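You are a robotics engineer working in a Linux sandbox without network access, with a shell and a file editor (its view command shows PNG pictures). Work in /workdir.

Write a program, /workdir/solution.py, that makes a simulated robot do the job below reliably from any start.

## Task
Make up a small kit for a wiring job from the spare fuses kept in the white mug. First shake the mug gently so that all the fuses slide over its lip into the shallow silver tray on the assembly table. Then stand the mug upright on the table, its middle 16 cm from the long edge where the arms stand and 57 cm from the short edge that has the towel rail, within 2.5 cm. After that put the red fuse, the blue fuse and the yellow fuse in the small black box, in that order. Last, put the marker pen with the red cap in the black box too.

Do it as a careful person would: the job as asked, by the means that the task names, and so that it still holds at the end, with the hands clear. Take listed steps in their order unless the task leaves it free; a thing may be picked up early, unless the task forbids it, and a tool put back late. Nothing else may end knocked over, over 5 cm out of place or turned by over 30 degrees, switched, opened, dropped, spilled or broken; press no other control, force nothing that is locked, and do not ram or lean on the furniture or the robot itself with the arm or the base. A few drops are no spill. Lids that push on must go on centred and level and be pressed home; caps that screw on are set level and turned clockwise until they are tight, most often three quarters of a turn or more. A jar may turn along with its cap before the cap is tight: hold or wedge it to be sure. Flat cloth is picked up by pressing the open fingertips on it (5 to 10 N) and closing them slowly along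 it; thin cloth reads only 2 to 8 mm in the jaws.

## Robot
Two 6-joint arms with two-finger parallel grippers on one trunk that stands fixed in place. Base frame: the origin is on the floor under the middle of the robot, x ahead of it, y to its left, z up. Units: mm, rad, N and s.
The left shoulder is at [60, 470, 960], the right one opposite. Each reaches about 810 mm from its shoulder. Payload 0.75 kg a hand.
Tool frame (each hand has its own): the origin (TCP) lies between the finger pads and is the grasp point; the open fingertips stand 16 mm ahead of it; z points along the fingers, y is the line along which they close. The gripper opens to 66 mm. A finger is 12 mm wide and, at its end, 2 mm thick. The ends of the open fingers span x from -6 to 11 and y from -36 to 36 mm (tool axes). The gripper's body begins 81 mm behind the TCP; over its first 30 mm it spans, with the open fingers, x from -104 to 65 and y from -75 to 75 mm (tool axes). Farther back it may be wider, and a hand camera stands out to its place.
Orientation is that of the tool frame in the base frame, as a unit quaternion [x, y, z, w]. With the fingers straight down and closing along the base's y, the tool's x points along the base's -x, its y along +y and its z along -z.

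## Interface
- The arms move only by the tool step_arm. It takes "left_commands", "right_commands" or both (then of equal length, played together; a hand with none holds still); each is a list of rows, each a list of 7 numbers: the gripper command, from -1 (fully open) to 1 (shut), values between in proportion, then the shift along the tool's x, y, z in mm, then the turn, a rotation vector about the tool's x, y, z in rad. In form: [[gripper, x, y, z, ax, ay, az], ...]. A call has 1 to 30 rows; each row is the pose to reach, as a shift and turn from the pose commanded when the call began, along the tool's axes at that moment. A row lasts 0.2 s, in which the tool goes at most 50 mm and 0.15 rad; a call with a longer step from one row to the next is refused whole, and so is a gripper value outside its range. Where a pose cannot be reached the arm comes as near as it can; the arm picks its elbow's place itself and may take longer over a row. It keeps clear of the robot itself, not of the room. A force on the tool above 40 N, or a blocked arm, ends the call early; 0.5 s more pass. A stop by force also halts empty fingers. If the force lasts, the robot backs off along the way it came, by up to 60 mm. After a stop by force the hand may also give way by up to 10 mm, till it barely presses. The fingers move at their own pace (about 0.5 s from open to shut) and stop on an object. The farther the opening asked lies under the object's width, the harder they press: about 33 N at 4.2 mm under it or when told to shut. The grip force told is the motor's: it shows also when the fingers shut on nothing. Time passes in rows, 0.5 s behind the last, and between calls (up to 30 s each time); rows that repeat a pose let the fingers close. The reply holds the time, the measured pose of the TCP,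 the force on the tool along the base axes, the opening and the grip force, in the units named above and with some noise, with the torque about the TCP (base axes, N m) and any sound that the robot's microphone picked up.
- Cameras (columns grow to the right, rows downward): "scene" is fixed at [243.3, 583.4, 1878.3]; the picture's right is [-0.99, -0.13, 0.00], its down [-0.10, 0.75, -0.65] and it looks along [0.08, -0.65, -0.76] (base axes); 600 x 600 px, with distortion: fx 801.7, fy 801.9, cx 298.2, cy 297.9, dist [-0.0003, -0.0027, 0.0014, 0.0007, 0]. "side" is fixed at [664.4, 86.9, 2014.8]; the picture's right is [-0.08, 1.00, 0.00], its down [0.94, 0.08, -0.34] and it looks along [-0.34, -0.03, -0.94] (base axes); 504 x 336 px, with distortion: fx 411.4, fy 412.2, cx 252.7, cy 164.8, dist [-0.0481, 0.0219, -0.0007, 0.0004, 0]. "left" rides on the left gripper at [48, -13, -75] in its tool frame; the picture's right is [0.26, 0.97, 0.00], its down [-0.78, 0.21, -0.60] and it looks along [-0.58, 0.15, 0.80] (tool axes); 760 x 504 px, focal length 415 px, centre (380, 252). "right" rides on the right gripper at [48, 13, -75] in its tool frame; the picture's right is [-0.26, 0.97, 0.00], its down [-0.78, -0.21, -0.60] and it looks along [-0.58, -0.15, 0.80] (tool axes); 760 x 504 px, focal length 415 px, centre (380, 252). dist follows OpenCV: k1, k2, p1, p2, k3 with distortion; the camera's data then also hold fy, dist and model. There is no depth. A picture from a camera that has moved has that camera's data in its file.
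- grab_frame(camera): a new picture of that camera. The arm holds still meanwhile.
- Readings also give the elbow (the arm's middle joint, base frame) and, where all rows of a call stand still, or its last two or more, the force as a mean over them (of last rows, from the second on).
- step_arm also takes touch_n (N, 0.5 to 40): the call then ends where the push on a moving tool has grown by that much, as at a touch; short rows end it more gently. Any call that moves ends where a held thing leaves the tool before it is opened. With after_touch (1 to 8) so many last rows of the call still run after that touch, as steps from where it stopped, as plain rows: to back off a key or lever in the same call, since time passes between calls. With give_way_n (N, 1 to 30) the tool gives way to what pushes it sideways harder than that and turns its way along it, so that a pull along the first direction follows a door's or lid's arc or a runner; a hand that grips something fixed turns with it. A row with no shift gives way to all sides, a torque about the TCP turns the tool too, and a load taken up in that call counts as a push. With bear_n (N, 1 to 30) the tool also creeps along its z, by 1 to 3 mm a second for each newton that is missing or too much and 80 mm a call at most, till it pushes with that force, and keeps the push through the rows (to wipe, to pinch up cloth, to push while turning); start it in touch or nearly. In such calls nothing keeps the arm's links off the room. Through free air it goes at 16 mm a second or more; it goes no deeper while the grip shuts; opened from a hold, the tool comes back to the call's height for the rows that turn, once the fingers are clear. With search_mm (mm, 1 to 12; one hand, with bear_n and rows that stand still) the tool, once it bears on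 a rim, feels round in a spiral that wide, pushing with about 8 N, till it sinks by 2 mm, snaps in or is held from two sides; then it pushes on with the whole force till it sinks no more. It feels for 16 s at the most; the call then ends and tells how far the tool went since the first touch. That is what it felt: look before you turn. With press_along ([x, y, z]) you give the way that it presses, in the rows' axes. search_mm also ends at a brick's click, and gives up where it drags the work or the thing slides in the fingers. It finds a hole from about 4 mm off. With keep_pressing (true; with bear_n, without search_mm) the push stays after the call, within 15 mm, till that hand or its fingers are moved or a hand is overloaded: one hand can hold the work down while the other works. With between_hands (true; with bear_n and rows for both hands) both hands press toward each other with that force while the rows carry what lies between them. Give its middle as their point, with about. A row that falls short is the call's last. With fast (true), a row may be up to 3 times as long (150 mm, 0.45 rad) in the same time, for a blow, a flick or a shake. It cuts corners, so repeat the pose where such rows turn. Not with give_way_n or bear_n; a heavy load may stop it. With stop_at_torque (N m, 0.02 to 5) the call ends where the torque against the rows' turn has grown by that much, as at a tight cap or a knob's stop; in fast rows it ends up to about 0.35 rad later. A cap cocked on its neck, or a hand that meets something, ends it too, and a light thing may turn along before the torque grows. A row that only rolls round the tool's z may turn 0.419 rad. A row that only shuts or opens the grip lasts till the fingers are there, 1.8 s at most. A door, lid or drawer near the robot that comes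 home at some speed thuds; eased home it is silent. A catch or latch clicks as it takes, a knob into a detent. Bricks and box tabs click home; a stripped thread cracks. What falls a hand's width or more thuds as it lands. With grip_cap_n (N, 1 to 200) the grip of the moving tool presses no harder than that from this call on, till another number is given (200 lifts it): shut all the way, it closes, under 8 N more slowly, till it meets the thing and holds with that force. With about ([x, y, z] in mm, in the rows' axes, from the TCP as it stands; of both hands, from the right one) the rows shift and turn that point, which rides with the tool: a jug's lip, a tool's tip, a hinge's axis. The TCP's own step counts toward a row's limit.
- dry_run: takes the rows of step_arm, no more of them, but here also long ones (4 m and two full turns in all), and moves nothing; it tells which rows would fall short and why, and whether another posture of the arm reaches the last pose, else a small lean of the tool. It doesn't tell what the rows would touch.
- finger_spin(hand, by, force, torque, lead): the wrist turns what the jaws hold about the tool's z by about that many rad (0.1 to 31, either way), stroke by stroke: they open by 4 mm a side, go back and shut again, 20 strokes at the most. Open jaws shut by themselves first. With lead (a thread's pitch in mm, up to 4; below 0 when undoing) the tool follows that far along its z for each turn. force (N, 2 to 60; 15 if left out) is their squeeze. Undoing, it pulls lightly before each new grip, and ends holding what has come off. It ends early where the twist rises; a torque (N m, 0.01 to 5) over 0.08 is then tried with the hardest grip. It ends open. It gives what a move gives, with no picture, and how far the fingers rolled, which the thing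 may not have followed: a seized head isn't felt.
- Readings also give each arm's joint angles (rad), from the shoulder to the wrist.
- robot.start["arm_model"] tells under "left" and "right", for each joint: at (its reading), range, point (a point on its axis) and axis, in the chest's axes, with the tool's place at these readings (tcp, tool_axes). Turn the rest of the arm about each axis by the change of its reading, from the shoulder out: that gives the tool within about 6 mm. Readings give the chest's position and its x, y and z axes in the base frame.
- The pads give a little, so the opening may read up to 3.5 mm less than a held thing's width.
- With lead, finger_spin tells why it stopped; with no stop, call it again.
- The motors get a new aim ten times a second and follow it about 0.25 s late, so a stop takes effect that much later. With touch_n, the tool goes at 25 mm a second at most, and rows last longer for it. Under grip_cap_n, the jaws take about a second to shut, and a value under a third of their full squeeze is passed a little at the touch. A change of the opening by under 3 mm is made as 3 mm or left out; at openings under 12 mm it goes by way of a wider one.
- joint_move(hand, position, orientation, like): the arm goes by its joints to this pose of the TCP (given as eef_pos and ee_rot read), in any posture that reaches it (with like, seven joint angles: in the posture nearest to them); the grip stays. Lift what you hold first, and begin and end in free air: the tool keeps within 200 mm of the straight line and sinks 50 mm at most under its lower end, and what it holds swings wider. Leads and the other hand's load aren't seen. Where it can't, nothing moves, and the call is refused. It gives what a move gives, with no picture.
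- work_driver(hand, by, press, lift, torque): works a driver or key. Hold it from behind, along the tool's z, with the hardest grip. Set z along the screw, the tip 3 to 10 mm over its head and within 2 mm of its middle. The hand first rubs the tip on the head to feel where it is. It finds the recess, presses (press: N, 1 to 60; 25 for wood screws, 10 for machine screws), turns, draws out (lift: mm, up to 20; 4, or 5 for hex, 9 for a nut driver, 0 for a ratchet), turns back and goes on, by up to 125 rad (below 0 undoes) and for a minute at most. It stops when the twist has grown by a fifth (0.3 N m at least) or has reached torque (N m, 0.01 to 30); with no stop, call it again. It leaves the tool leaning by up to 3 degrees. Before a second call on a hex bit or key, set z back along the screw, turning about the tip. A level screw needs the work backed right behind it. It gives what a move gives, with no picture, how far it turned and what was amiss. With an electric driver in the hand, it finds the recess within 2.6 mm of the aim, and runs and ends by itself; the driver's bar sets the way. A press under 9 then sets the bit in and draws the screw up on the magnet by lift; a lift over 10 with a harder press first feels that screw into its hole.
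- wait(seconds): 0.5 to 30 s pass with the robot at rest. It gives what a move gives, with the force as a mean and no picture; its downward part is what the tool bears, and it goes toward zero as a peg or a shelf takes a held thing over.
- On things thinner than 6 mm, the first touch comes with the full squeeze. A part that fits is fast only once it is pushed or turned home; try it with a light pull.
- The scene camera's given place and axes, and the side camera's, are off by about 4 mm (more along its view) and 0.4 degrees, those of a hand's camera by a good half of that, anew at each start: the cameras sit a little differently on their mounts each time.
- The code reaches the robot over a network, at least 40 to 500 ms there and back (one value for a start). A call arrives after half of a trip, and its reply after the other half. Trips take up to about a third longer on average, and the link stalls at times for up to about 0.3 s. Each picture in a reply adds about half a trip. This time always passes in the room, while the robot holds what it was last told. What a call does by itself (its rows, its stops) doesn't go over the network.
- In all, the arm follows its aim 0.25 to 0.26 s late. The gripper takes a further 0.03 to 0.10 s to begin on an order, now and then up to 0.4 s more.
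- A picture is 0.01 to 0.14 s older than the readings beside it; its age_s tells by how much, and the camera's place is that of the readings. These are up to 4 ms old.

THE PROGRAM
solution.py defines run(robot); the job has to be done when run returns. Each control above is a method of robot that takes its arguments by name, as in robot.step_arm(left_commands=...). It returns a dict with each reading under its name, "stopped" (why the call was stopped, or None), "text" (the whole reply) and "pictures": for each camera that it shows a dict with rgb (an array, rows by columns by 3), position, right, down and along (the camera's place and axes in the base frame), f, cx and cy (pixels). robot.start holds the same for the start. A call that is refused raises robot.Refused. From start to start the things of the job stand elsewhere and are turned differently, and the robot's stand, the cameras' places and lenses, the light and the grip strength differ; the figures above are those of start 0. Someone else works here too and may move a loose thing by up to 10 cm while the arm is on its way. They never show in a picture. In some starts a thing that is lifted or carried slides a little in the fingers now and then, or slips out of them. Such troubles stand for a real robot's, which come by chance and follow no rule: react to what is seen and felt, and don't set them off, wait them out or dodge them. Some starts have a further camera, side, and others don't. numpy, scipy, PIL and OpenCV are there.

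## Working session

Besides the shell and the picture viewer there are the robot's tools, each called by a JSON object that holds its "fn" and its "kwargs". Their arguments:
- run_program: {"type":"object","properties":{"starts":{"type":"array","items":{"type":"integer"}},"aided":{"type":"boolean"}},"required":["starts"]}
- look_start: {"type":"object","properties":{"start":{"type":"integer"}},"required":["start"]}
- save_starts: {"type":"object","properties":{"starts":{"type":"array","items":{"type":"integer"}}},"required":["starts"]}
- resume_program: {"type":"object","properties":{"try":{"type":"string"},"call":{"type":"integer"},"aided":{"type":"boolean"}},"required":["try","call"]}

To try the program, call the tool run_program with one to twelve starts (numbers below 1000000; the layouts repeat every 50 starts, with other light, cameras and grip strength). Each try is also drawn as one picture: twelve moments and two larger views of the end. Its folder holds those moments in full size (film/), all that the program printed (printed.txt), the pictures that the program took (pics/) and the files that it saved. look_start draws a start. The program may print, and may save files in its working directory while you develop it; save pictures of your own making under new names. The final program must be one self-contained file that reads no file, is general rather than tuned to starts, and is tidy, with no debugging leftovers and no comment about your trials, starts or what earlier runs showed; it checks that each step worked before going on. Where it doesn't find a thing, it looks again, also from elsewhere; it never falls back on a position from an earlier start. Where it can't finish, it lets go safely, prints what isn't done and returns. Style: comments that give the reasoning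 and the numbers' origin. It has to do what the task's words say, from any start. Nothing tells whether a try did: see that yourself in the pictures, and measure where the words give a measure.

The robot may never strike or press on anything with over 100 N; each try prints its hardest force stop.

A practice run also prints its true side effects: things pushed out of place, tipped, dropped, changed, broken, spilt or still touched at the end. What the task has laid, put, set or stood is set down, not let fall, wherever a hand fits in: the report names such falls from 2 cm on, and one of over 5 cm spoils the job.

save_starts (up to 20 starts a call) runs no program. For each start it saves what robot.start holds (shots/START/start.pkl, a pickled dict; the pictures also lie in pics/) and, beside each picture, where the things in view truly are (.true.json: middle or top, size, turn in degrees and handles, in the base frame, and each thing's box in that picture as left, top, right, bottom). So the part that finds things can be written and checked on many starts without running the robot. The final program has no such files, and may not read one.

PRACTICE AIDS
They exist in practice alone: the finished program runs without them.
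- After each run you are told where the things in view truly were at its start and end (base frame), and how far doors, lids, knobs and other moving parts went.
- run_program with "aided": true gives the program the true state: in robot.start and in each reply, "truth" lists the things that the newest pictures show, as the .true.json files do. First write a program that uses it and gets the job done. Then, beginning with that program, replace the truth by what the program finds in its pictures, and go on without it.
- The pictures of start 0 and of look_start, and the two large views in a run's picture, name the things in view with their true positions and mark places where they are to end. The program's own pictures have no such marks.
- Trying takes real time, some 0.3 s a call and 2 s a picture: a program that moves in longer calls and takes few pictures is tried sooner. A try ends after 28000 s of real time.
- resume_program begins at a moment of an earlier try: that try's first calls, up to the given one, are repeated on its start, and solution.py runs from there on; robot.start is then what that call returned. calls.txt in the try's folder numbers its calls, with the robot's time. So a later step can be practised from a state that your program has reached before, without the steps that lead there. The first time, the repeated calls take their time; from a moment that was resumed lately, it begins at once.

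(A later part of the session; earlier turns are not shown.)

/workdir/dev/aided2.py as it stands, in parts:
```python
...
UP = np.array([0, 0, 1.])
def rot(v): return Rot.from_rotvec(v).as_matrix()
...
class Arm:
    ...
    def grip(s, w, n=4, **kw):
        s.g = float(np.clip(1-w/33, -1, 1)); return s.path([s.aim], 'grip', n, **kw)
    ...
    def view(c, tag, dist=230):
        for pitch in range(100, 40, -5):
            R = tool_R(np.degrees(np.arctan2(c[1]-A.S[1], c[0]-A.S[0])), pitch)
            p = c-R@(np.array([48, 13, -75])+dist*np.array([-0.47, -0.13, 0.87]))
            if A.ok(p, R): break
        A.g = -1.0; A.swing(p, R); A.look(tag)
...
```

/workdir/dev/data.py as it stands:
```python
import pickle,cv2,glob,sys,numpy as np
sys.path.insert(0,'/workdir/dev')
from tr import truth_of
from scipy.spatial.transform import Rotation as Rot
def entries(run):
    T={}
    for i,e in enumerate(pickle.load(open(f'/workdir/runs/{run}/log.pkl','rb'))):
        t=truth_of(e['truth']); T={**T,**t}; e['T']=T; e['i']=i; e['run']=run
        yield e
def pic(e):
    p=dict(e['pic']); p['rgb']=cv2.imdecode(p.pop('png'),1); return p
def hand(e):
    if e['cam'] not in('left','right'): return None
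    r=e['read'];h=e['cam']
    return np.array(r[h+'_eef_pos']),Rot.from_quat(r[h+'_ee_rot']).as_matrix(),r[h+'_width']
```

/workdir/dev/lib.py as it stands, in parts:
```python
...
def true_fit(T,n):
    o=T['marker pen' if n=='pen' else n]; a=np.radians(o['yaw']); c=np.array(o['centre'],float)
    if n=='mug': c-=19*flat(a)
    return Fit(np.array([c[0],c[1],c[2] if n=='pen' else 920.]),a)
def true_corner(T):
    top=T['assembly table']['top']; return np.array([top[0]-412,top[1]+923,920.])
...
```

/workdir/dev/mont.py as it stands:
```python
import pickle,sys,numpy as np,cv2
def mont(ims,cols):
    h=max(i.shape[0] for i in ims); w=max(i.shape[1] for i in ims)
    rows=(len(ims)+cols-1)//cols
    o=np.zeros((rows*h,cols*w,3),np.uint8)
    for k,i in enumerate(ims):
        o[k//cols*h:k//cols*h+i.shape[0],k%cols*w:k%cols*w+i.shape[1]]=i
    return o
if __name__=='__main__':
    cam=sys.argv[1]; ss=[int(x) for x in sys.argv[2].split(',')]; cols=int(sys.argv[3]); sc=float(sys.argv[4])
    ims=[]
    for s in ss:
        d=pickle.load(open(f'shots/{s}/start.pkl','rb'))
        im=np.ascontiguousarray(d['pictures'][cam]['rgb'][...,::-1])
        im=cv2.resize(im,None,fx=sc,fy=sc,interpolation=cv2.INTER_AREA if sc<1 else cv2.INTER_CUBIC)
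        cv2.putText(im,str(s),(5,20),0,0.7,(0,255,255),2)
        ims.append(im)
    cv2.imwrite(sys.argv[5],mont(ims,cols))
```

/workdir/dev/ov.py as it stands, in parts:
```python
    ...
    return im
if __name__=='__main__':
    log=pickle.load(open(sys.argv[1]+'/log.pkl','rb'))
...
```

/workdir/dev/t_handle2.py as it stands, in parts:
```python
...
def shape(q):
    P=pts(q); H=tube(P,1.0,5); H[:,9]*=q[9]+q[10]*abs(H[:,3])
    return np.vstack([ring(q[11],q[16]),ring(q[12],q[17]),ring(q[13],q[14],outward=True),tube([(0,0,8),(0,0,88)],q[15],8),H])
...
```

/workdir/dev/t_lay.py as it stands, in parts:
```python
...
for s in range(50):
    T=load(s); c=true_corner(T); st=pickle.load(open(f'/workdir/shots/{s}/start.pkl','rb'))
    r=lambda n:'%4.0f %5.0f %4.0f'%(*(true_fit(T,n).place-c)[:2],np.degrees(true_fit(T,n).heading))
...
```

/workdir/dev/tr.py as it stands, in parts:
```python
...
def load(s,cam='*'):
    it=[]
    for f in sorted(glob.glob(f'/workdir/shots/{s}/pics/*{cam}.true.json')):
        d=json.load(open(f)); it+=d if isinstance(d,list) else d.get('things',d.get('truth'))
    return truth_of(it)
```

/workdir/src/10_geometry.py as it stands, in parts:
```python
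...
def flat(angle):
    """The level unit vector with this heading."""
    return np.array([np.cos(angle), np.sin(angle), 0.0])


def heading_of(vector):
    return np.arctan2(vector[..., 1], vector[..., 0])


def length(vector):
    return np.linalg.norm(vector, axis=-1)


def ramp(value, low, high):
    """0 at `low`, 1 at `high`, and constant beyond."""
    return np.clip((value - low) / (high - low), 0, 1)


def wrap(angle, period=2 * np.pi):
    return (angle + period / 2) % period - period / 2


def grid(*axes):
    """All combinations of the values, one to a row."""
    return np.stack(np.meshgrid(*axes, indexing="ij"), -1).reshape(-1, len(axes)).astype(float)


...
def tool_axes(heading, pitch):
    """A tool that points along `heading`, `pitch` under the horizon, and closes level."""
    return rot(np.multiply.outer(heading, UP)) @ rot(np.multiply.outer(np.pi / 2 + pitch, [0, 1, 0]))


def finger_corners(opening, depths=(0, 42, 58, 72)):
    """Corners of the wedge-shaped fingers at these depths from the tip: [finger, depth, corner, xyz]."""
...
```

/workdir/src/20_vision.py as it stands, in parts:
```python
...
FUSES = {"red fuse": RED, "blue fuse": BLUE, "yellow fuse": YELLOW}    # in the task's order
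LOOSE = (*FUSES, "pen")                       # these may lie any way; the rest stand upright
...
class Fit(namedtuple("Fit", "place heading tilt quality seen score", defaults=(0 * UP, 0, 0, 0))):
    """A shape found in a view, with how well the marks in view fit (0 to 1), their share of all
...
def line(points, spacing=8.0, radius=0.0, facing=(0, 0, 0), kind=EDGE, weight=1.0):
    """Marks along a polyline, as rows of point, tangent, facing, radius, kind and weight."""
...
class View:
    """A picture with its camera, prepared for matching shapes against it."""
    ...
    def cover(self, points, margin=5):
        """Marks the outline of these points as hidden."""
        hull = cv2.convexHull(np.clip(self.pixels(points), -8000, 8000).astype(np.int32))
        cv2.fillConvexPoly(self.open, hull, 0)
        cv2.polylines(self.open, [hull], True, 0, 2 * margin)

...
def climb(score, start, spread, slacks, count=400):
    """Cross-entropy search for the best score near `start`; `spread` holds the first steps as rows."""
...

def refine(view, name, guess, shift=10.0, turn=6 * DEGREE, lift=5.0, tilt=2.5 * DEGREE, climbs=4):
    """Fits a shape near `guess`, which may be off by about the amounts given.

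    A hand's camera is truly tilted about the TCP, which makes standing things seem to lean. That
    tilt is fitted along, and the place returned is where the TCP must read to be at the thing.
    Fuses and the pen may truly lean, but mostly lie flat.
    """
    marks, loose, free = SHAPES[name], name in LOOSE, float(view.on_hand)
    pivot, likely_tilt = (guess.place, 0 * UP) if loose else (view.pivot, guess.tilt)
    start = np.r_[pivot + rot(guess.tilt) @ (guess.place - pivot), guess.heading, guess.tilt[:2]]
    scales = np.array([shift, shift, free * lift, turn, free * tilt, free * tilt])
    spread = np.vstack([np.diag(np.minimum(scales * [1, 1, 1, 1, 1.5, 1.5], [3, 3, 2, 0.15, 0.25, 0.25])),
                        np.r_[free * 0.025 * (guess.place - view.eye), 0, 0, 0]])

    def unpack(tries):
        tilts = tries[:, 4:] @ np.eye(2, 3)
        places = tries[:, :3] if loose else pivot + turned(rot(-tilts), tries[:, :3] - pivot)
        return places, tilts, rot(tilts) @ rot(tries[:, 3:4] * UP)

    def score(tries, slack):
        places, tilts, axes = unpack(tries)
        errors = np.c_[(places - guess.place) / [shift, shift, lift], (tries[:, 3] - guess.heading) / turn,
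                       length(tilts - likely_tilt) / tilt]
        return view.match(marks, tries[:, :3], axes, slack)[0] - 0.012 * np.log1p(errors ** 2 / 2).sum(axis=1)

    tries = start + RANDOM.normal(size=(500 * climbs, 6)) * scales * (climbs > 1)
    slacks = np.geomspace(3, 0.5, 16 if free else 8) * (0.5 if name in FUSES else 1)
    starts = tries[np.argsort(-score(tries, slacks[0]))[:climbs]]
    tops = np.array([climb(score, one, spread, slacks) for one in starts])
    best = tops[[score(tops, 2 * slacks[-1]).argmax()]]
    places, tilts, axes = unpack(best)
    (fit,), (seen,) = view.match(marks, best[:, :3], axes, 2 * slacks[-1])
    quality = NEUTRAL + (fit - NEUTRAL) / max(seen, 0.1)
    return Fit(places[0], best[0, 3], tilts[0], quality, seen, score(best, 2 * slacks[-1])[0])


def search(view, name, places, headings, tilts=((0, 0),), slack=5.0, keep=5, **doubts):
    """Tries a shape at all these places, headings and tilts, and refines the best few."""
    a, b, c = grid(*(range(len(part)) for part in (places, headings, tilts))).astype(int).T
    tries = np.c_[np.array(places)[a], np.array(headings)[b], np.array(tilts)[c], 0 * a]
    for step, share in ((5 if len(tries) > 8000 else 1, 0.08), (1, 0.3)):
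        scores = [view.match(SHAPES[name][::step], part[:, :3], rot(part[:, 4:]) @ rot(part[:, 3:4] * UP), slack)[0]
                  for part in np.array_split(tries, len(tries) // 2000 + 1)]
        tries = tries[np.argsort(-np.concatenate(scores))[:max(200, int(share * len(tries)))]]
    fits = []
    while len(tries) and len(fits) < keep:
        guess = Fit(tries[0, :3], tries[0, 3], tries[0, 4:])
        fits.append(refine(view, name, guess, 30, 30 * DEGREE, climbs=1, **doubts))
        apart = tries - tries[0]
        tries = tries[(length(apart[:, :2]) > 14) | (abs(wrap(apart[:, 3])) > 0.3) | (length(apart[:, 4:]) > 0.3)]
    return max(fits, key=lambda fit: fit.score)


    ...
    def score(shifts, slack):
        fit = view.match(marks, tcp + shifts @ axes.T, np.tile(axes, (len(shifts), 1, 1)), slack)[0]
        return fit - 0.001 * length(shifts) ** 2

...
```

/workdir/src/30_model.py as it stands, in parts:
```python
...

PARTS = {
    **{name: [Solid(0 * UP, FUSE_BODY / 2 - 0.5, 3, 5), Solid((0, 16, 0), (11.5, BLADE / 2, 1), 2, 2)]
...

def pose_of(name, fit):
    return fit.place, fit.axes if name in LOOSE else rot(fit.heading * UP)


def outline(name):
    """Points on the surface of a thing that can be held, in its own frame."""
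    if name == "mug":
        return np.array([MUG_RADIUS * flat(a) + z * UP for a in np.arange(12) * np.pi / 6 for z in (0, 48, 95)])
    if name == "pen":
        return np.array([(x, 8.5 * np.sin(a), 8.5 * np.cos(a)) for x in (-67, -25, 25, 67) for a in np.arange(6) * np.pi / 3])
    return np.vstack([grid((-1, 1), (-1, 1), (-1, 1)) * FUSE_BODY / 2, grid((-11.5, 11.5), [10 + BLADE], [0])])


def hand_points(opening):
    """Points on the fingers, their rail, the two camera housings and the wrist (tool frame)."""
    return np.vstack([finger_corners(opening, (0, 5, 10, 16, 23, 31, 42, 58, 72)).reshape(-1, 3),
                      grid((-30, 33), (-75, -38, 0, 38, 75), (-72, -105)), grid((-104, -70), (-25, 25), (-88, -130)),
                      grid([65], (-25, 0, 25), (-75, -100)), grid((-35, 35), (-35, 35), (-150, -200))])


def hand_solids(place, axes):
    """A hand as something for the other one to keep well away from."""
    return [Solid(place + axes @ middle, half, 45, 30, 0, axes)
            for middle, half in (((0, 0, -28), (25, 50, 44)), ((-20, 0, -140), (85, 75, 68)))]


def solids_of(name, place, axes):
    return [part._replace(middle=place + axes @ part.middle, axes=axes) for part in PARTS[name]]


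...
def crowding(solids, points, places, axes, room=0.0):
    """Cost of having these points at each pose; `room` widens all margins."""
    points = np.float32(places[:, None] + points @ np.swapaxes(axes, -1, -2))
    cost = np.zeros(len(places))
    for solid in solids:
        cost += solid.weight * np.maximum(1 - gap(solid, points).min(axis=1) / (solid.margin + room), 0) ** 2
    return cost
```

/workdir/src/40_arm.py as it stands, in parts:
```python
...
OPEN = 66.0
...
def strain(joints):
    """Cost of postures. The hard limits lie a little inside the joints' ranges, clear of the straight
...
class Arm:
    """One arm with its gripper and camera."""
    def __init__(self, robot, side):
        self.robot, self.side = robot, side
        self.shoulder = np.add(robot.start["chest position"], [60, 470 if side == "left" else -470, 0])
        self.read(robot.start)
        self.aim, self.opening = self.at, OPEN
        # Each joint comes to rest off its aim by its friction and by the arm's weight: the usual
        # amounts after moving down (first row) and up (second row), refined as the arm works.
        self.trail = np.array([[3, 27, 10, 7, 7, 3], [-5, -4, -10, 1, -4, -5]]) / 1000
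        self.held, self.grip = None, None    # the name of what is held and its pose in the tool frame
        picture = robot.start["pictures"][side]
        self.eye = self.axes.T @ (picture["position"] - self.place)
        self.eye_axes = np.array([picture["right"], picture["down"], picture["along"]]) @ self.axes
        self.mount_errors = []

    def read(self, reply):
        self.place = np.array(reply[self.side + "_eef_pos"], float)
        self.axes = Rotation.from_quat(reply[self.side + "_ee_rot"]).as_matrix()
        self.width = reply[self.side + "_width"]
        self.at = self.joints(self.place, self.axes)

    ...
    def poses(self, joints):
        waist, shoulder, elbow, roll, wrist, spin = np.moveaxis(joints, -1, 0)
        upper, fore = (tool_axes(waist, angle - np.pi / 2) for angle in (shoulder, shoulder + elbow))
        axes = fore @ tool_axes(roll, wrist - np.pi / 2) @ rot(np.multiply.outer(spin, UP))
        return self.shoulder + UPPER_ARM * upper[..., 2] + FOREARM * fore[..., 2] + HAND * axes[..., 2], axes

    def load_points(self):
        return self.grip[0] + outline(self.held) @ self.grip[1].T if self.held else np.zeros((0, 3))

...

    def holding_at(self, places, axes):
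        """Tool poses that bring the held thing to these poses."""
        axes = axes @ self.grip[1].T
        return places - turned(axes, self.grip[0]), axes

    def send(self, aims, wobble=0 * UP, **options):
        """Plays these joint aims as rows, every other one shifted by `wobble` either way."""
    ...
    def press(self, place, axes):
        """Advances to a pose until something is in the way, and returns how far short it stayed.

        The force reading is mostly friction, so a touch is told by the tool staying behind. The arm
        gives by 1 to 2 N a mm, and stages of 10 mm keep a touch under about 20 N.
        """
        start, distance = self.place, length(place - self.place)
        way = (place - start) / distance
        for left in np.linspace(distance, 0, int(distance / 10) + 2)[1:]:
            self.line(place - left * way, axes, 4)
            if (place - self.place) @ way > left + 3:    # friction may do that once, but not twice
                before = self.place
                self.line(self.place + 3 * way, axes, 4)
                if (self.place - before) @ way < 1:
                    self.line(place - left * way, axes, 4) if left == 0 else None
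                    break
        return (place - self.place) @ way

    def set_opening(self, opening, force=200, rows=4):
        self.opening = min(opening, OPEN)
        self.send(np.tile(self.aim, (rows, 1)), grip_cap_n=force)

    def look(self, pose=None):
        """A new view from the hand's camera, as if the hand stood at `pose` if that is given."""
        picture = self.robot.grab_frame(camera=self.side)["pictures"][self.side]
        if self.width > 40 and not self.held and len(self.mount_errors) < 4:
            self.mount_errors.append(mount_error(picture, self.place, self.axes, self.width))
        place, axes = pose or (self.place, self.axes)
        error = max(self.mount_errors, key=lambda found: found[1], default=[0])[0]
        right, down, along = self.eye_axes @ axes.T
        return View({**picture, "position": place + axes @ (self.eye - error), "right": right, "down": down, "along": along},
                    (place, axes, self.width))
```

```bash
cd /workdir; df -h . | tail -1; python -c "import scipy,numpy,sys;print(scipy.__version__,numpy.__version__,sys.version)"
python - <<'E'
import re
p='src/20_vision.py'; s=open(p).read()
s=s.replace('''def refine(view, name, guess, shift=10.0, turn=6 * DEGREE, lift=5.0, tilt=2.5 * DEGREE, climbs=4):''','''def refine(view, name, guess, shift=10.0, turn=6 * DEGREE, lift=5.0, tilt=2.5 * DEGREE, rough=False):''')
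s=s.replace('''    Fuses and the pen may truly lean, but mostly lie flat.
    """''','''    Fuses and the pen may truly lean. A `rough` guess comes from a search: it is only climbed from,
    and counts as more likely to lie flat than to lean as guessed.
    """''')
s=s.replace('''    pivot, likely_tilt = (guess.place, 0 * UP) if loose else (view.pivot, guess.tilt)
''','''    pivot, likely_tilt = guess.place if loose else view.pivot, 0 * UP if rough else guess.tilt
''')
s=s.replace('''    tries = start + RANDOM.normal(size=(500 * climbs, 6)) * scales * (climbs > 1)
    slacks = np.geomspace(3, 0.5, 16 if free else 8) * (0.5 if name in FUSES else 1)
    starts = tries[np.argsort(-score(tries, slacks[0]))[:climbs]]
    tops = np.array([climb(score, one, spread, slacks) for one in starts])
''','''    tries = start[None] if rough else start + RANDOM.normal(size=(2000, 6)) * scales
    slacks = np.geomspace(3, 0.5, 16 if free else 8) * (0.5 if name in FUSES else 1)
    tops = np.array([climb(score, one, spread, slacks) for one in tries[np.argsort(-score(tries, slacks[0]))[:4]]])
''')
s=s.replace("climbs=1, **doubts","rough=True, **doubts")
open(p,'w').write(s)

p='src/30_model.py'; s=open(p).read()
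s=s.replace('''def pose_of(name, fit):
    return fit.place, fit.axes if name in LOOSE else rot(fit.heading * UP)
''','''def pose_of(name, fit):
    """The pose that a fit stands for. The round pen's roll about its own axis means nothing."""
    if name == "pen":
        along = fit.axes[:, 0]
        return fit.place, rot(heading_of(along) * UP) @ rot([0, -np.arcsin(along[2]), 0])
    return fit.place, fit.axes if name in FUSES else rot(fit.heading * UP)


def fit_of(place, axes):
    tilt = np.cross(UP, axes[:, 2])
    tilt *= np.arctan2(length(tilt), axes[2, 2]) / (length(tilt) + 1e-9)
    return Fit(place, heading_of(rot(-tilt) @ axes[:, 0]), tilt)


def is_inside(name, fit, points, margin=0.0):
    """Which points lie over the floor of the tray or the box."""
    return (abs((points - fit.place) @ rot(fit.heading * UP)) < SIZES[name] / 2 - WALL + margin)[..., :2].all(axis=-1)


def hide_walls(view, name, fit):
    """Covers those walls of the tray or the box that stand between the camera and its floor."""
    size = SIZES[name]
    for quarter in range(4):
        out, along = flat(quarter * np.pi / 2), flat((quarter + 1) * np.pi / 2)
        corners = grid(abs(out) @ size / 2 - [0, WALL], np.array([-1, 1]) * (abs(along) @ size / 2), (0, size[2]))
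        frame = rot(fit.heading * UP) @ np.c_[out, along, UP]
        if (view.eye - fit.place) @ frame[:, 0] > corners[:, 0].min():
            view.cover(fit.place + corners @ frame.T, 3)
''')
s=s.replace('''PARTS = {''','''SIZES = {"tray": TRAY_SIZE, "box": BOX_SIZE}
PARTS = {''')
open(p,'w').write(s)

p='src/40_arm.py'; s=open(p).read()
s=s.replace('''        self.aim, self.opening = self.at, OPEN
''','''        self.aim, self.opening, self.force = self.at, OPEN, 200
        self.way_out = None                  # where to withdraw to while the fingers are among things
''')
s=s.replace('''    def holding_at(self''','''    def load_pose(self):
        return self.place + self.axes @ self.grip[0], self.axes @ self.grip[1]

    def take_on(self, name, place, axes):
        """Notes that the thing at this pose now moves with the hand."""
        self.held, self.grip = name, ((place - self.place) @ self.axes, self.axes.T @ axes)

    def holding_at(self''')
s=s.replace('''                if (self.place - before) @ way < 1:
                    self.line(place - left * way, axes, 4) if left == 0 else None
                    break
''','''                if (self.place - before) @ way < 1:
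                    break
''')
s=s.replace('''    def set_opening(self, opening, force=200, rows=4):
        self.opening = min(opening, OPEN)
        self.send(np.tile(self.aim, (rows, 1)), grip_cap_n=force)

    def look(self, pose=None):
        """A new view from the hand's camera, as if the hand stood at `pose` if that is given."""
''','''    def withdraw(self):
        way_out, self.way_out = self.way_out, None
        if way_out:
            self.line(*way_out, 8)

    def set_opening(self, opening, force=200, rows=4):
        self.opening, self.force = min(opening, OPEN), force
        self.send(np.tile(self.aim, (rows, 1)), grip_cap_n=force)

    def look(self):
        """A new view from the hand's camera. The open fingers in it show how the camera is mounted."""
''')
s=s.replace('''        place, axes = pose or (self.place, self.axes)
        error = max(self.mount_errors, key=lambda found: found[1], default=[0])[0]
        right, down, along = self.eye_axes @ axes.T
        return View({**picture, "position": place + axes @ (self.eye - error), "right": right, "down": down, "along": along},
                    (place, axes, self.width))''','''        error = max(self.mount_errors, key=lambda found: found[1], default=[0 * UP])[0]
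        return View({**picture, "position": picture["position"] - self.axes @ error}, (self.place, self.axes, self.width))''')
open(p,'w').write(s)
E
cat > src/50_plans.py <<'E'


# ---------------------------------------------------------------------------------- planning

# A pose of the tool, to be reached along a straight line from the direction `back`.
Plan = namedtuple("Plan", "cost place axes back opening")

# Ways to hold loose things: the line to close along, the middle of the hold, its width and its cost.
HOLDS = {**dict.fromkeys(FUSES, [((1, 0, 0), (0, 0, 0), 29, 0), ((0, 1, 0), (0, BLADE / 2, 0), 32, 0.7),
                                 ((0, 0, 1), (0, 0, 0), 8, 0)]),
         "pen": [((0, 1, 0), (0, 0, 0), 18, 0)]}
PAD = np.array([3.2, 0.0, 12.0])              # the middle of the last 8 mm of the pads (tool frame)


class Planner:
    """Chooses poses and paths for an arm among these solids. After a setback, `variety` adds random
    costs, so that the next go differs from the last."""

    def __init__(self, arm, solids, variety=0.0):
        self.arm, self.solids, self.variety = arm, solids, variety

    def cheapest(self, places, axes, cost, opening, back=UP, stops=(0, 8, 20, 45, 80), room=0.0):
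        """The best of these poses, counting the worst that is met at the stops on the way back."""
        back, points = np.broadcast_to(back, places.shape), np.vstack([hand_points(opening), self.arm.load_points()])
        cost = cost + self.variety * RANDOM.random(len(places))
        cost = cost + np.max([strain(self.arm.joints(places + stop * back, axes)) for stop in stops], axis=0)
        best = Plan(np.inf, *[None] * 4)
        for few in np.array_split(np.argsort(cost), len(cost) // 300 + 1):
            if cost[few[0]] >= best.cost:
                break
            total = cost[few] + np.max([crowding(self.solids, points, places[few] + stop * back[few], axes[few], room)
                                        for stop in stops], axis=0)
            i = few[total.argmin()]
            best = min(best, Plan(total.min(), places[i], axes[i], back[i], opening), key=lambda plan: plan.cost)
        return best

    def path_cost(self, joints, room):
        """The cost of each path in [path, step, joint]."""
        steps = joints.reshape(-1, 6)
        cost = strain(steps) + crowding(self.solids, self.arm.points(), *self.arm.poses(steps), room)
        cost = cost.reshape(joints.shape[:2])
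        return cost.max(axis=1) + 3 * cost.mean(axis=1)

    def route(self, place, axes):
        """A path in joint angles to a pose, lifted from the shoulder as far as things are in the way."""
        share, rises = np.linspace(0, 1, 25)[:, None], np.array([0, 0.07, 0.15, 0.25, 0.4])
        path = self.arm.at + share ** 2 * (3 - 2 * share) * (self.arm.joints(place, axes) - self.arm.at)
        paths = path + np.multiply.outer(rises, np.sin(np.pi * share) * [0, -1, 0, 0, 0, 0])
        return paths[np.argmin(self.path_cost(paths, 15) + 4 * rises), 1:]

    def viewpoint(self, target, distance, slant):
        """A pose that shows the target over the fingertips, seen at about `slant` from the vertical."""
        ray = np.array([0, -0.2, 0.98]) @ self.arm.eye_axes
        turn, pitch, spin = grid(range(-60, 61, 15), range(30, 121, 6), range(-90, 91, 30)).T * DEGREE
        axes = tool_axes(heading_of(target - self.arm.shoulder) + turn, pitch) @ rot(np.outer(spin, UP))
        cost = ((np.arccos(-(axes @ ray)[:, 2]) - slant) / 0.25) ** 2 + turn ** 2 + spin ** 2
        return self.cheapest(target - axes @ (self.arm.eye + distance * ray), axes, cost, OPEN, stops=[0], room=25)

    def grasp(self, name, fit):
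        """Fingertips astride a fuse or the pen, as deep as its underside. A leaning tool reaches
        farther; tight jaws, a skew or a hold off the middle get past walls and neighbours."""
        (centre, frame), plans = pose_of(name, fit), []
        bottom = (centre + outline(name) @ frame.T)[:, 2].min()
        for line_of_hold, middle, width, price in HOLDS[name]:
            closing, middle = frame @ line_of_hold, centre + frame @ middle
            slope = np.arcsin(closing[2])
            if abs(slope) > 50 * DEGREE:
                continue
            flip, skew, lean, slide, follow = grid((-90, 90), range(-14, 15, 7), range(-60, 61, 10), (-5, 0, 5),
                                                   (0, 1) if abs(slope) > 0.1 else [0]).T
            heading = heading_of(closing) + (flip + skew) * DEGREE
            axes = (rot(np.outer(follow * slope, flat(heading_of(closing) - np.pi / 2)))
                    @ tool_axes(heading, (90 - lean) * DEGREE))
            places = middle + slide[:, None] * tool_axes(heading, 0)[..., 2] - axes @ PAD
            tips = (axes[:, 2] @ finger_corners(width, [0]).reshape(-1, 3).T).min(axis=1)
            places[:, 2] = max(bottom, middle[2] - abs(closing[2]) * width / 2 - 8) - tips
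            cost = price + (skew / 12) ** 2 + (lean / 35) ** 2 + (slide / 7) ** 2 + ((1 - follow) * slope / 0.25) ** 2
            back = (UP - axes[..., 2]) / length(UP - axes[..., 2])[:, None]
            plans += [self.cheapest(places, axes, cost + tight, width + 2 * clearance, back)
                      for clearance, tight in ((8, 0), (4, 1))]
        return min(plans, key=lambda plan: plan.cost)

    def fingertip(self, fit, shift):
        """Shut fingertips on top of a fuse, where they can draw it along by `shift`."""
        turn, lean = grid(range(-90, 91, 15), range(0, 61, 10)).T
        axes = tool_axes(heading_of(fit.place - self.arm.shoulder) + turn * DEGREE, (90 - lean) * DEGREE)
        places = fit.place + UP * FUSE_BODY[2] / 2 - axes @ (7, 0, 16)
        cost = (lean / 35) ** 2 + crowding(self.solids, hand_points(0), places + shift, axes)
        return self.cheapest(places, axes, cost, 0, UP)

    def drop(self, name, fit, toward):
        """A pose that lays what is held on the floor of the tray or the box, rather near `toward`."""
        arm, floor = self.arm, fit.place + FLOOR * UP
        if arm.held == "pen":    # longer than the box: 42 degrees leave it 5 mm to each wall
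            turn, dip = grid((-138, -42, 42, 138), range(-12, 13, 4)).T
            places, axes = arm.holding_at(floor, rot(np.outer(fit.heading + turn * DEGREE, UP)) @ rot(np.outer(dip * DEGREE, [0, 1, 0])))
            cost = (dip / 5) ** 2
        else:
            x, y, turn, lean = grid(range(-36, 37, 9), range(-36, 37, 9), range(-105, 106, 15), range(0, 61, 15)).T
            axes = tool_axes(heading_of(floor - arm.shoulder) + turn * DEGREE, (90 - lean) * DEGREE)
            spots = floor + np.c_[x, y, 0 * x] @ rot(fit.heading * UP).T
            places = spots - axes @ arm.grip[0]
            cost = 8 * (1 - (axes @ arm.grip[1])[:, 2, 2] ** 2) + length(spots - toward) / 40
            cost += 100 * ~is_inside(name, fit, spots, -20)
        lowest = np.vstack([arm.load_points(), finger_corners(arm.width, [0]).reshape(-1, 3)])
        places[:, 2] = floor[2] - (axes[:, 2] @ lowest.T).min(axis=1)
        return self.cheapest(places, axes, cost, arm.width + 8, room=0 if arm.held == "pen" else 7)

    def handle(self, mug):
        """One finger through the mug's handle and one outside it, so that the lip stays free and a
        mug that slides still hangs on a finger."""
        side, pitch = grid((-90, 90), (24, 30, 38, 46)).T * DEGREE
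        axes = tool_axes(mug.heading + side, pitch)
        places = mug.place + 73 * flat(mug.heading) + 56 * UP - 2 * axes[..., 2]
        return self.cheapest(places, axes, (pitch / DEGREE - 30) ** 2 / 100, 28, -axes[..., 2])

    def pour(self, stance, tray):
        """The stances from which to shake the mug over the tray, coming from `stance`.

        The lip hangs 28 mm short of the tray's middle, since the fuses slide on by about as much,
        and goes to and fro along the tray, so that they don't land in a heap.
        """
        way, spin = grid(stance[2] / DEGREE + np.arange(-120, 121, 10), range(-30, 31, 10)).T * DEGREE
        lips = tray.place - 28 * tool_axes(way, 0)[..., 2]
        stances = np.stack([np.c_[(lips + (-1) ** i * 22 * flat(tray.heading))[:, :2], way, spin, np.full(len(way), tilt)]
                            for i, tilt in enumerate(SHAKE_TILTS)], axis=1)
        path = np.concatenate([np.linspace(stance, stances[:, 0], 10, axis=1), stances[:, 1:]], axis=1)
        joints = self.arm.joints(*self.arm.holding_at(*mug_poses(path.reshape(-1, 5)))).reshape(len(way), -1, 6)
        cost = (self.path_cost(joints, 0) + 20 * (abs(np.diff(joints, axis=1)).max(axis=(1, 2)) > 0.8)
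                + (spin / 0.4) ** 2 + 2 * np.sin(way - tray.heading) ** 2)
        return stances[cost.argmin()], cost.min()


# The mug's wall is level at 90 degrees, and by 130 even a fuse that doesn't hop slides down it.
SHAKE_TILTS = np.array([84, 98, 106, 114, 122, 130]) * DEGREE


def mug_poses(stances):
    """Poses of the mug for stances, which are rows of: x and y of the lip's lowest point, the heading
    to pour along, the handle's turn from the top, and the tilt. The mug stays just over the tray's rim."""
    x, y, way, spin, tilt = np.transpose(stances)
    axes = tool_axes(way, tilt - np.pi / 2)
    height = TABLE + TRAY_SIZE[2] + 12 + MUG_HEIGHT * np.maximum(np.cos(tilt), 0) + 15 * ramp(tilt, 1.6, 1.2)
    return np.c_[x, y, height] - axes @ (MUG_RADIUS, 0, MUG_HEIGHT), axes @ rot(np.outer(np.pi + spin, UP))


def upright_stance(place, heading):
    return np.r_[(place - MUG_RADIUS * flat(heading))[:2], wrap(heading - np.pi), 0, 0]
E
cat > dev/t_plan.py <<'E'
from lib import *
class R: pass
def setup(s):
    r=R(); r.start=pickle.load(open(f'/workdir/shots/{s}/start.pkl','rb')); T=load(s); c=true_corner(T)
    th={n:true_fit(T,n) for n in('mug','tray','box','pen')}; th['edge']=Fit(np.array([c[0],0,920.]),0.)
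    return Arm(r,'left'),Arm(r,'right'),th
def sol(th,wo=()): return [x for n,f in th.items() if n not in wo for x in solids_of(n,*pose_of(n,f))]
def put(a,p): a.place,a.axes=p.place,p.axes; a.at=a.joints(p.place,p.axes)
def hp(p): z=p.axes[:,2]; return '%.1f h%4.0f p%3.0f'%(p.cost,np.degrees(heading_of(z)),np.degrees(np.arcsin(-z[2])))
def slant(a,p): return np.degrees(np.arccos(-(p.axes@(np.array([0,-.2,.98])@a.eye_axes))[2]))
if __name__=='__main__':
  for s in eval(sys.argv[1]):
    t0=time.time(); L,Rr,th=setup(s); o='%2d'%s
    for a,n,d,sl in((L,'mug',260,43),(Rr,'tray',350,45),(Rr,'tray',260,10),(Rr,'box',260,0),(Rr,'pen',250,20)):
        p=Planner(a,sol(th)).viewpoint(th[n].place,d,sl*DEGREE); o+=' %s %.1f/%2.0f'%(n[0],p.cost,slant(a,p))
    p=Planner(L,sol(th,['mug'])).handle(th['mug']); o+=' | handle '+hp(p); put(L,p); L.width=10
    m=th['mug']; D=rot(np.cross(UP,-flat(m.heading))*12*DEGREE); L.take_on('mug',p.place+D@(m.place-p.place),D@m.axes)
    st,c=Planner(L,sol(th,['mug'])).pour(upright_stance(m.place,m.heading),th['tray']); o+=' | pour %.1f way %4.0f spin %3.0f rel %3.0f'%(c,*np.degrees(st[0,2:4]),np.degrees(wrap(st[0,2]-th['tray'].heading,np.pi)))
    p=Planner(Rr,sol(th)).grasp('pen',th['pen']); o+=' | pen '+hp(p); put(Rr,p); Rr.width=16; Rr.take_on('pen',*pose_of('pen',th['pen']))
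    p=Planner(Rr,sol(th,['pen'])).drop('box',th['box'],th['box'].place); o+=' drop '+hp(p)
    print(o,'%.1fs'%(time.time()-t0),flush=True)
E
cd dev; export OMP_NUM_THREADS=1 OPENBLAS_NUM_THREADS=1; python t_plan.py "range(50)"
```

```text
/dev/vda        252G  2.3G   79G   3% /
1.16.1 2.3.5 3.13.15 (main, Aug  5 2026, 12:25:43) [GCC 15.3.0]
 0 m 0.0/43 t 0.0/43 t 3.3/35 b 0.4/ 9 p 0.0/19 | handle 0.0 h -90 p 30 | pour 4.8 way   40 spin -10 rel -46 | pen 0.0 h  88 p 90 drop 0.0 h -48 p 90 0.3s
 1 m 0.0/43 t 0.0/43 t 1.9/25 b 0.5/ 9 p 0.0/19 | handle 0.0 h -90 p 30 | pour 7.3 way   40 spin -10 rel -52 | pen 0.0 h  96 p 90 drop 0.0 h 115 p 90 0.3s
 2 m 0.0/43 t 0.0/43 t 3.2/31 b 0.4/ 9 p 0.0/19 | handle 0.0 h -90 p 30 | pour 0.7 way   20 spin  10 rel  21 | pen 0.0 h  97 p 90 drop 0.0 h 134 p 90 0.3s
 3 m 0.0/43 t 0.0/43 t 1.7/25 b 0.5/ 9 p 0.6/31 | handle 0.0 h -90 p 30 | pour 3.7 way   40 spin   0 rel -12 | pen 0.1 h  91 p 80 drop 0.0 h  82 p 80 0.3s
 4 m 0.0/43 t 0.0/43 t 3.3/35 b 0.5/ 9 p 0.1/25 | handle 0.0 h -90 p 30 | pour 5.0 way   40 spin   0 rel -69 | pen 0.1 h  55 p 80 drop 0.0 h  64 p 80 0.3s
 5 m 0.0/43 t 0.0/43 t 2.3/31 b 1.0/14 p 0.0/19 | handle 0.0 h -90 p 30 | pour 2.6 way   40 spin  10 rel -68 | pen 0.0 h  84 p 90 drop 0.0 h -23 p 90 0.3s
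 6 m 0.0/43 t 0.0/43 t 2.1/31 b 0.9/14 p 0.1/25 | handle 0.0 h -90 p 30 | pour 2.8 way   40 spin  10 rel -56 | pen 0.1 h  94 p 80 drop 0.0 h -60 p 80 0.3s
 7 m 0.0/43 t 0.0/43 t 3.2/34 b 0.5/ 9 p 0.2/25 | handle 0.0 h -90 p 30 | pour 1.1 way   40 spin  10 rel -25 | pen 0.1 h  86 p 80 drop 0.0 h 103 p 80 0.3s
 8 m 0.0/43 t 0.0/43 t 3.6/37 b 0.9/ 9 p 0.0/19 | handle 0.0 h -90 p 30 | pour 6.0 way   30 spin -20 rel  47 | pen 0.0 h  10 p 90 drop 0.0 h -60 pnan 0.3s
 9 m 0.0/43 t 0.0/43 t 2.1/31 b 0.4/ 9 p 0.0/19 | handle 0.0 h -90 p 30 | pour 5.3 way   30 spin -10 rel -70 | pen 0.0 h  93 p 90 drop 0.0 h -22 p 90 0.3s
10 m 0.0/43 t 0.0/43 t 3.5/35 b 0.9/14 p 0.6/31 | handle 0.0 h -90 p 30 | pour 3.8 way   40 spin   0 rel -54 | pen 0.1 h  86 p 80 drop 0.0 h -14 p 80 0.3s
11 m 0.0/43 t 0.0/43 t 5.1/33 b 1.8/19 p 1.1/31 | handle 0.0 h -90 p 30 | pour 2.0 way   40 spin  10 rel -42 | pen 0.3 h  60 p 70 drop 0.6 h  54 p 74 0.3s
12 m 0.0/43 t 0.0/43 t 2.4/31 b 0.9/14 p 0.0/19 | handle 0.0 h -90 p 30 | pour 2.4 way   20 spin  10 rel -73 | pen 0.0 h  94 p 90 drop 0.0 h  63 p 90 0.3s
13 m 0.0/43 t 0.0/43 t 2.5/31 b 0.6/ 9 p 0.3/25 | handle 0.0 h -90 p 30 | pour 2.7 way   40 spin  10 rel -55 | pen 0.2 h 129 p 80 drop 0.0 h 152 p 80 0.3s
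14 m 0.0/43 t 0.0/43 t 3.8/37 b 0.5/ 9 p 0.0/19 | handle 0.0 h -90 p 30 | pour 6.7 way   40 spin -10 rel -68 | pen 0.0 h  69 p 90 drop 0.0 h  11 p 90 0.3s
15 m 0.0/43 t 0.0/43 t 3.6/37 b 0.4/ 9 p 0.0/19 | handle 0.0 h -90 p 30 | pour 3.5 way   40 spin   0 rel  43 | pen 0.0 h  94 p 90 drop 0.0 h  34 p 90 0.3s
16 m 0.0/43 t 0.0/43 t 2.5/31 b 0.4/ 9 p 0.6/31 | handle 0.0 h -90 p 30 | pour 3.2 way   30 spin   0 rel -60 | pen 0.2 h 104 p 80 drop 0.0 h -69 p 80 0.3s
17 m 0.0/43 t 0.1/49 t 5.4/33 b 1.8/19 p 0.8/31 | handle 0.0 h -90 p 30 | pour 4.0 way   50 spin   0 rel  55 | pen 1.0 h 102 p 70 drop 0.0 h 100 p 70 0.3s
18 m 0.0/43 t 0.0/43 t 2.5/31 b 0.7/ 9 p 0.1/25 | handle 0.0 h -90 p 30 | pour 3.5 way   40 spin   0 rel -64 | pen 0.1 h 104 p 80 drop 0.0 h  93 p 80 0.3s
19 m 0.0/43 t 0.0/43 t 2.7/31 b 1.1/14 p 0.0/19 | handle 0.0 h -90 p 30 | pour 1.6 way   40 spin  10 rel -40 | pen 0.0 h  93 p 90 drop 0.0 h -39 p 90 0.4s
20 m 0.0/43 t 0.0/43 t 3.2/34 b 0.4/ 9 p 0.6/31 | handle 0.0 h -90 p 30 | pour 8.0 way   40 spin -10 rel -54 | pen 0.1 h 100 p 80 drop 0.0 h -37 p 80 0.3s
21 m 0.0/43 t 0.0/43 t 2.2/31 b 0.9/14 p 0.2/25 | handle 0.0 h -90 p 30 | pour 2.7 way   40 spin  10 rel -52 | pen 0.1 h  81 p 80 drop 0.0 h  38 p 80 0.3s
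22 m 0.0/43 t 0.0/43 t 3.3/35 b 0.5/ 9 p 0.1/25 | handle 0.0 h -90 p 30 | pour 3.0 way   40 spin   0 rel -27 | pen 0.1 h  74 p 80 drop 0.0 h -48 p 80 0.3s
23 m 0.0/43 t 0.0/43 t 3.8/37 b 0.4/ 9 p 0.5/25 | handle 0.0 h -90 p 30 | pour 1.9 way   40 spin   0 rel  -9 | pen 0.1 h  76 p 80 drop 0.0 h  64 p 80 0.3s
24 m 0.0/43 t 0.0/43 t 1.1/25 b 0.4/ 9 p 0.6/31 | handle 0.0 h -90 p 30 | pour 7.2 way   40 spin   0 rel -54 | pen 0.3 h 104 p 70 drop 0.6 h  85 p 74 0.3s
25 m 0.0/43 t 0.0/43 t 2.9/31 b 1.8/14 p 0.0/19 | handle 0.0 h -90 p 30 | pour 4.6 way   40 spin -10 rel  30 | pen 0.0 h 112 p 90 drop 0.0 h  12 pnan 0.4s
26 m 0.0/43 t 0.0/43 t 2.9/31 b 0.9/14 p 0.1/25 | handle 0.0 h -90 p 30 | pour 2.5 way   40 spin  10 rel -29 | pen 0.1 h  71 p 80 drop 0.0 h  99 p 80 0.3s
27 m 0.0/43 t 0.1/43 t 5.2/33 b 1.0/14 p 1.4/35 | handle 0.0 h -90 p 30 | pour 3.6 way   50 spin  10 rel -29 | pen 0.3 h  51 p 70 drop 0.6 h  -9 p 74 0.3s
28 m 0.0/43 t 0.0/43 t 4.7/40 b 1.0/14 p 0.0/19 | handle 0.0 h -90 p 30 | pour 3.4 way   40 spin   0 rel -68 | pen 0.0 h  65 p 90 drop 0.0 h -59 p 90 0.3s
29 m 0.0/43 t 0.0/43 t 2.0/25 b 0.4/ 9 p 0.0/19 | handle 0.0 h -90 p 30 | pour 1.5 way   40 spin  20 rel -31 | pen 2.1 h -83 p 80 drop 0.0 h 170 p 80 0.3s
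30 m 0.0/43 t 0.0/43 t 4.0/37 b 1.2/14 p 0.6/31 | handle 0.0 h -90 p 30 | pour 4.8 way   40 spin -10 rel  46 | pen 0.3 h  83 p 70 drop 0.6 h  51 p 74 0.3s
31 m 0.0/43 t 0.0/43 t 3.5/37 b 0.7/ 9 p 0.0/19 | handle 0.0 h -90 p 30 | pour 3.1 way   40 spin   0 rel  43 | pen 0.0 h 114 p 90 drop 0.0 h  39 p 90 0.3s
32 m 0.0/43 t 0.0/43 t 1.1/25 b 0.8/ 9 p 1.4/37 | handle 0.0 h -90 p 30 | pour 2.2 way   30 spin   0 rel  27 | pen 0.7 h 108 p 60 drop 0.6 h 113 p 64 0.3s
33 m 0.0/43 t 0.0/43 t 2.1/31 b 0.4/ 9 p 0.0/19 | handle 0.0 h -90 p 30 | pour 6.2 way   30 spin -20 rel  36 | pen 0.0 h  72 p 90 drop 0.0 h -27 p 90 0.4s
34 m 0.0/43 t 0.1/49 t 6.2/37 b 5.7/31 p 1.2/31 | handle 0.0 h -90 p 30 | pour 2.2 way   50 spin  10 rel -54 | pen 0.3 h  75 p 70 drop 7.9 h  55 p 70 0.3s
35 m 0.0/43 t 0.0/43 t 3.2/35 b 0.9/14 p 0.4/25 | handle 0.0 h -90 p 30 | pour 3.8 way   30 spin -10 rel  36 | pen 0.1 h 107 p 80 drop 0.0 h  27 p 80 0.3s
36 m 0.0/43 t 0.0/43 t 2.7/31 b 0.6/ 9 p 0.0/19 | handle 0.0 h -90 p 30 | pour 5.0 way   40 spin   0 rel -62 | pen 0.0 h -59 p 90 drop 0.0 h 123 p 90 0.3s
37 m 0.0/43 t 0.0/43 t 2.2/31 b 0.8/ 9 p 0.0/19 | handle 0.0 h -90 p 30 | pour 3.7 way   40 spin   0 rel  30 | pen 0.0 h  70 p 90 drop 0.0 h 120 p 90 0.3s
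38 m 0.0/43 t 0.1/49 t 5.3/33 b 1.0/14 p 0.8/31 | handle 0.0 h -90 p 30 | pour 6.0 way   50 spin -10 rel -41 | pen 0.3 h  82 p 70 drop 0.6 h  25 p 74 0.3s
39 m 0.0/43 t 0.0/43 t 1.3/25 b 0.4/ 9 p 0.0/19 | handle 0.0 h -90 p 30 | pour 2.9 way   40 spin  10 rel -50 | pen 0.1 h  79 p 90 drop 0.0 h  -4 p 90 0.3s
40 m 0.0/43 t 0.1/49 t 5.3/33 b 1.3/14 p 1.4/37 | handle 0.0 h -90 p 30 | pour 4.3 way   50 spin   0 rel -37 | pen 0.7 h  57 p 70 drop 0.6 h  27 p 74 0.3s
41 m 0.0/43 t 0.0/43 t 3.9/37 b 0.9/14 p 0.1/25 | handle 0.0 h -90 p 30 | pour 2.8 way   40 spin   0 rel -47 | pen 0.0 h  54 p 90 drop 0.0 h -57 p 90 0.3s
42 m 0.0/43 t 0.0/43 t 2.8/31 b 0.9/14 p 0.0/19 | handle 0.0 h -90 p 30 | pour 3.4 way   40 spin   0 rel  26 | pen 0.0 h 110 p 90 drop 0.0 h -85 p 90 0.3s
43 m 0.0/43 t 0.0/43 t 3.5/35 b 0.9/14 p 0.1/25 | handle 0.0 h -90 p 30 | pour 3.6 way   50 spin  10 rel -40 | pen 0.1 h 105 p 80 drop 0.0 h -31 p 80 0.3s
44 m 0.0/43 t 0.0/43 t 2.1/31 b 0.4/ 9 p 0.0/19 | handle 0.0 h -90 p 30 | pour 3.1 way   40 spin  20 rel -47 | pen 0.0 h -55 p 90 drop 0.0 h 142 p 90 0.3s
45 m 0.0/43 t 0.0/43 t 3.4/35 b 0.5/ 9 p 1.3/35 | handle 0.0 h -90 p 30 | pour 5.6 way   40 spin -10 rel -34 | pen 0.3 h  79 p 70 drop 0.6 h  -6 p 74 0.3s
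46 m 0.0/43 t 0.0/43 t 3.2/35 b 0.4/ 9 p 0.1/25 | handle 0.0 h -90 p 30 | pour 6.5 way   30 spin -20 rel -61 | pen 0.0 h  87 p 90 drop 0.0 h 145 p 90 0.3s
47 m 0.0/43 t 0.0/43 t 2.1/31 b 0.7/ 9 p 0.0/19 | handle 0.0 h -90 p 30 | pour 1.3 way   30 spin  10 rel  29 | pen 0.0 h 104 p 90 drop 0.0 h -37 p 90 0.3s
48 m 0.0/43 t 0.0/43 t 3.2/31 b 0.9/14 p 0.1/25 | handle 0.0 h -90 p 30 | pour 2.9 way   30 spin   0 rel  57 | pen 0.2 h  94 p 80 drop 0.0 h -31 p 80 0.3s
49 m 0.0/43 t 0.0/43 t 2.1/31 b 0.6/ 9 p 0.0/19 | handle 0.0 h -90 p 30 | pour 4.7 way   40 spin   0 rel  65 | pen 0.0 h  88 p 90 drop 0.0 h -72 p 90 0.3s/workdir/dev/t_plan.py:9: RuntimeWarning: invalid value encountered in arcsin
  def hp(p): z=p.axes[:,2]; return '%.1f h%4.0f p%3.0f'%(p.cost,np.degrees(heading_of(z)),np.degrees(np.arcsin(-z[2])))
```

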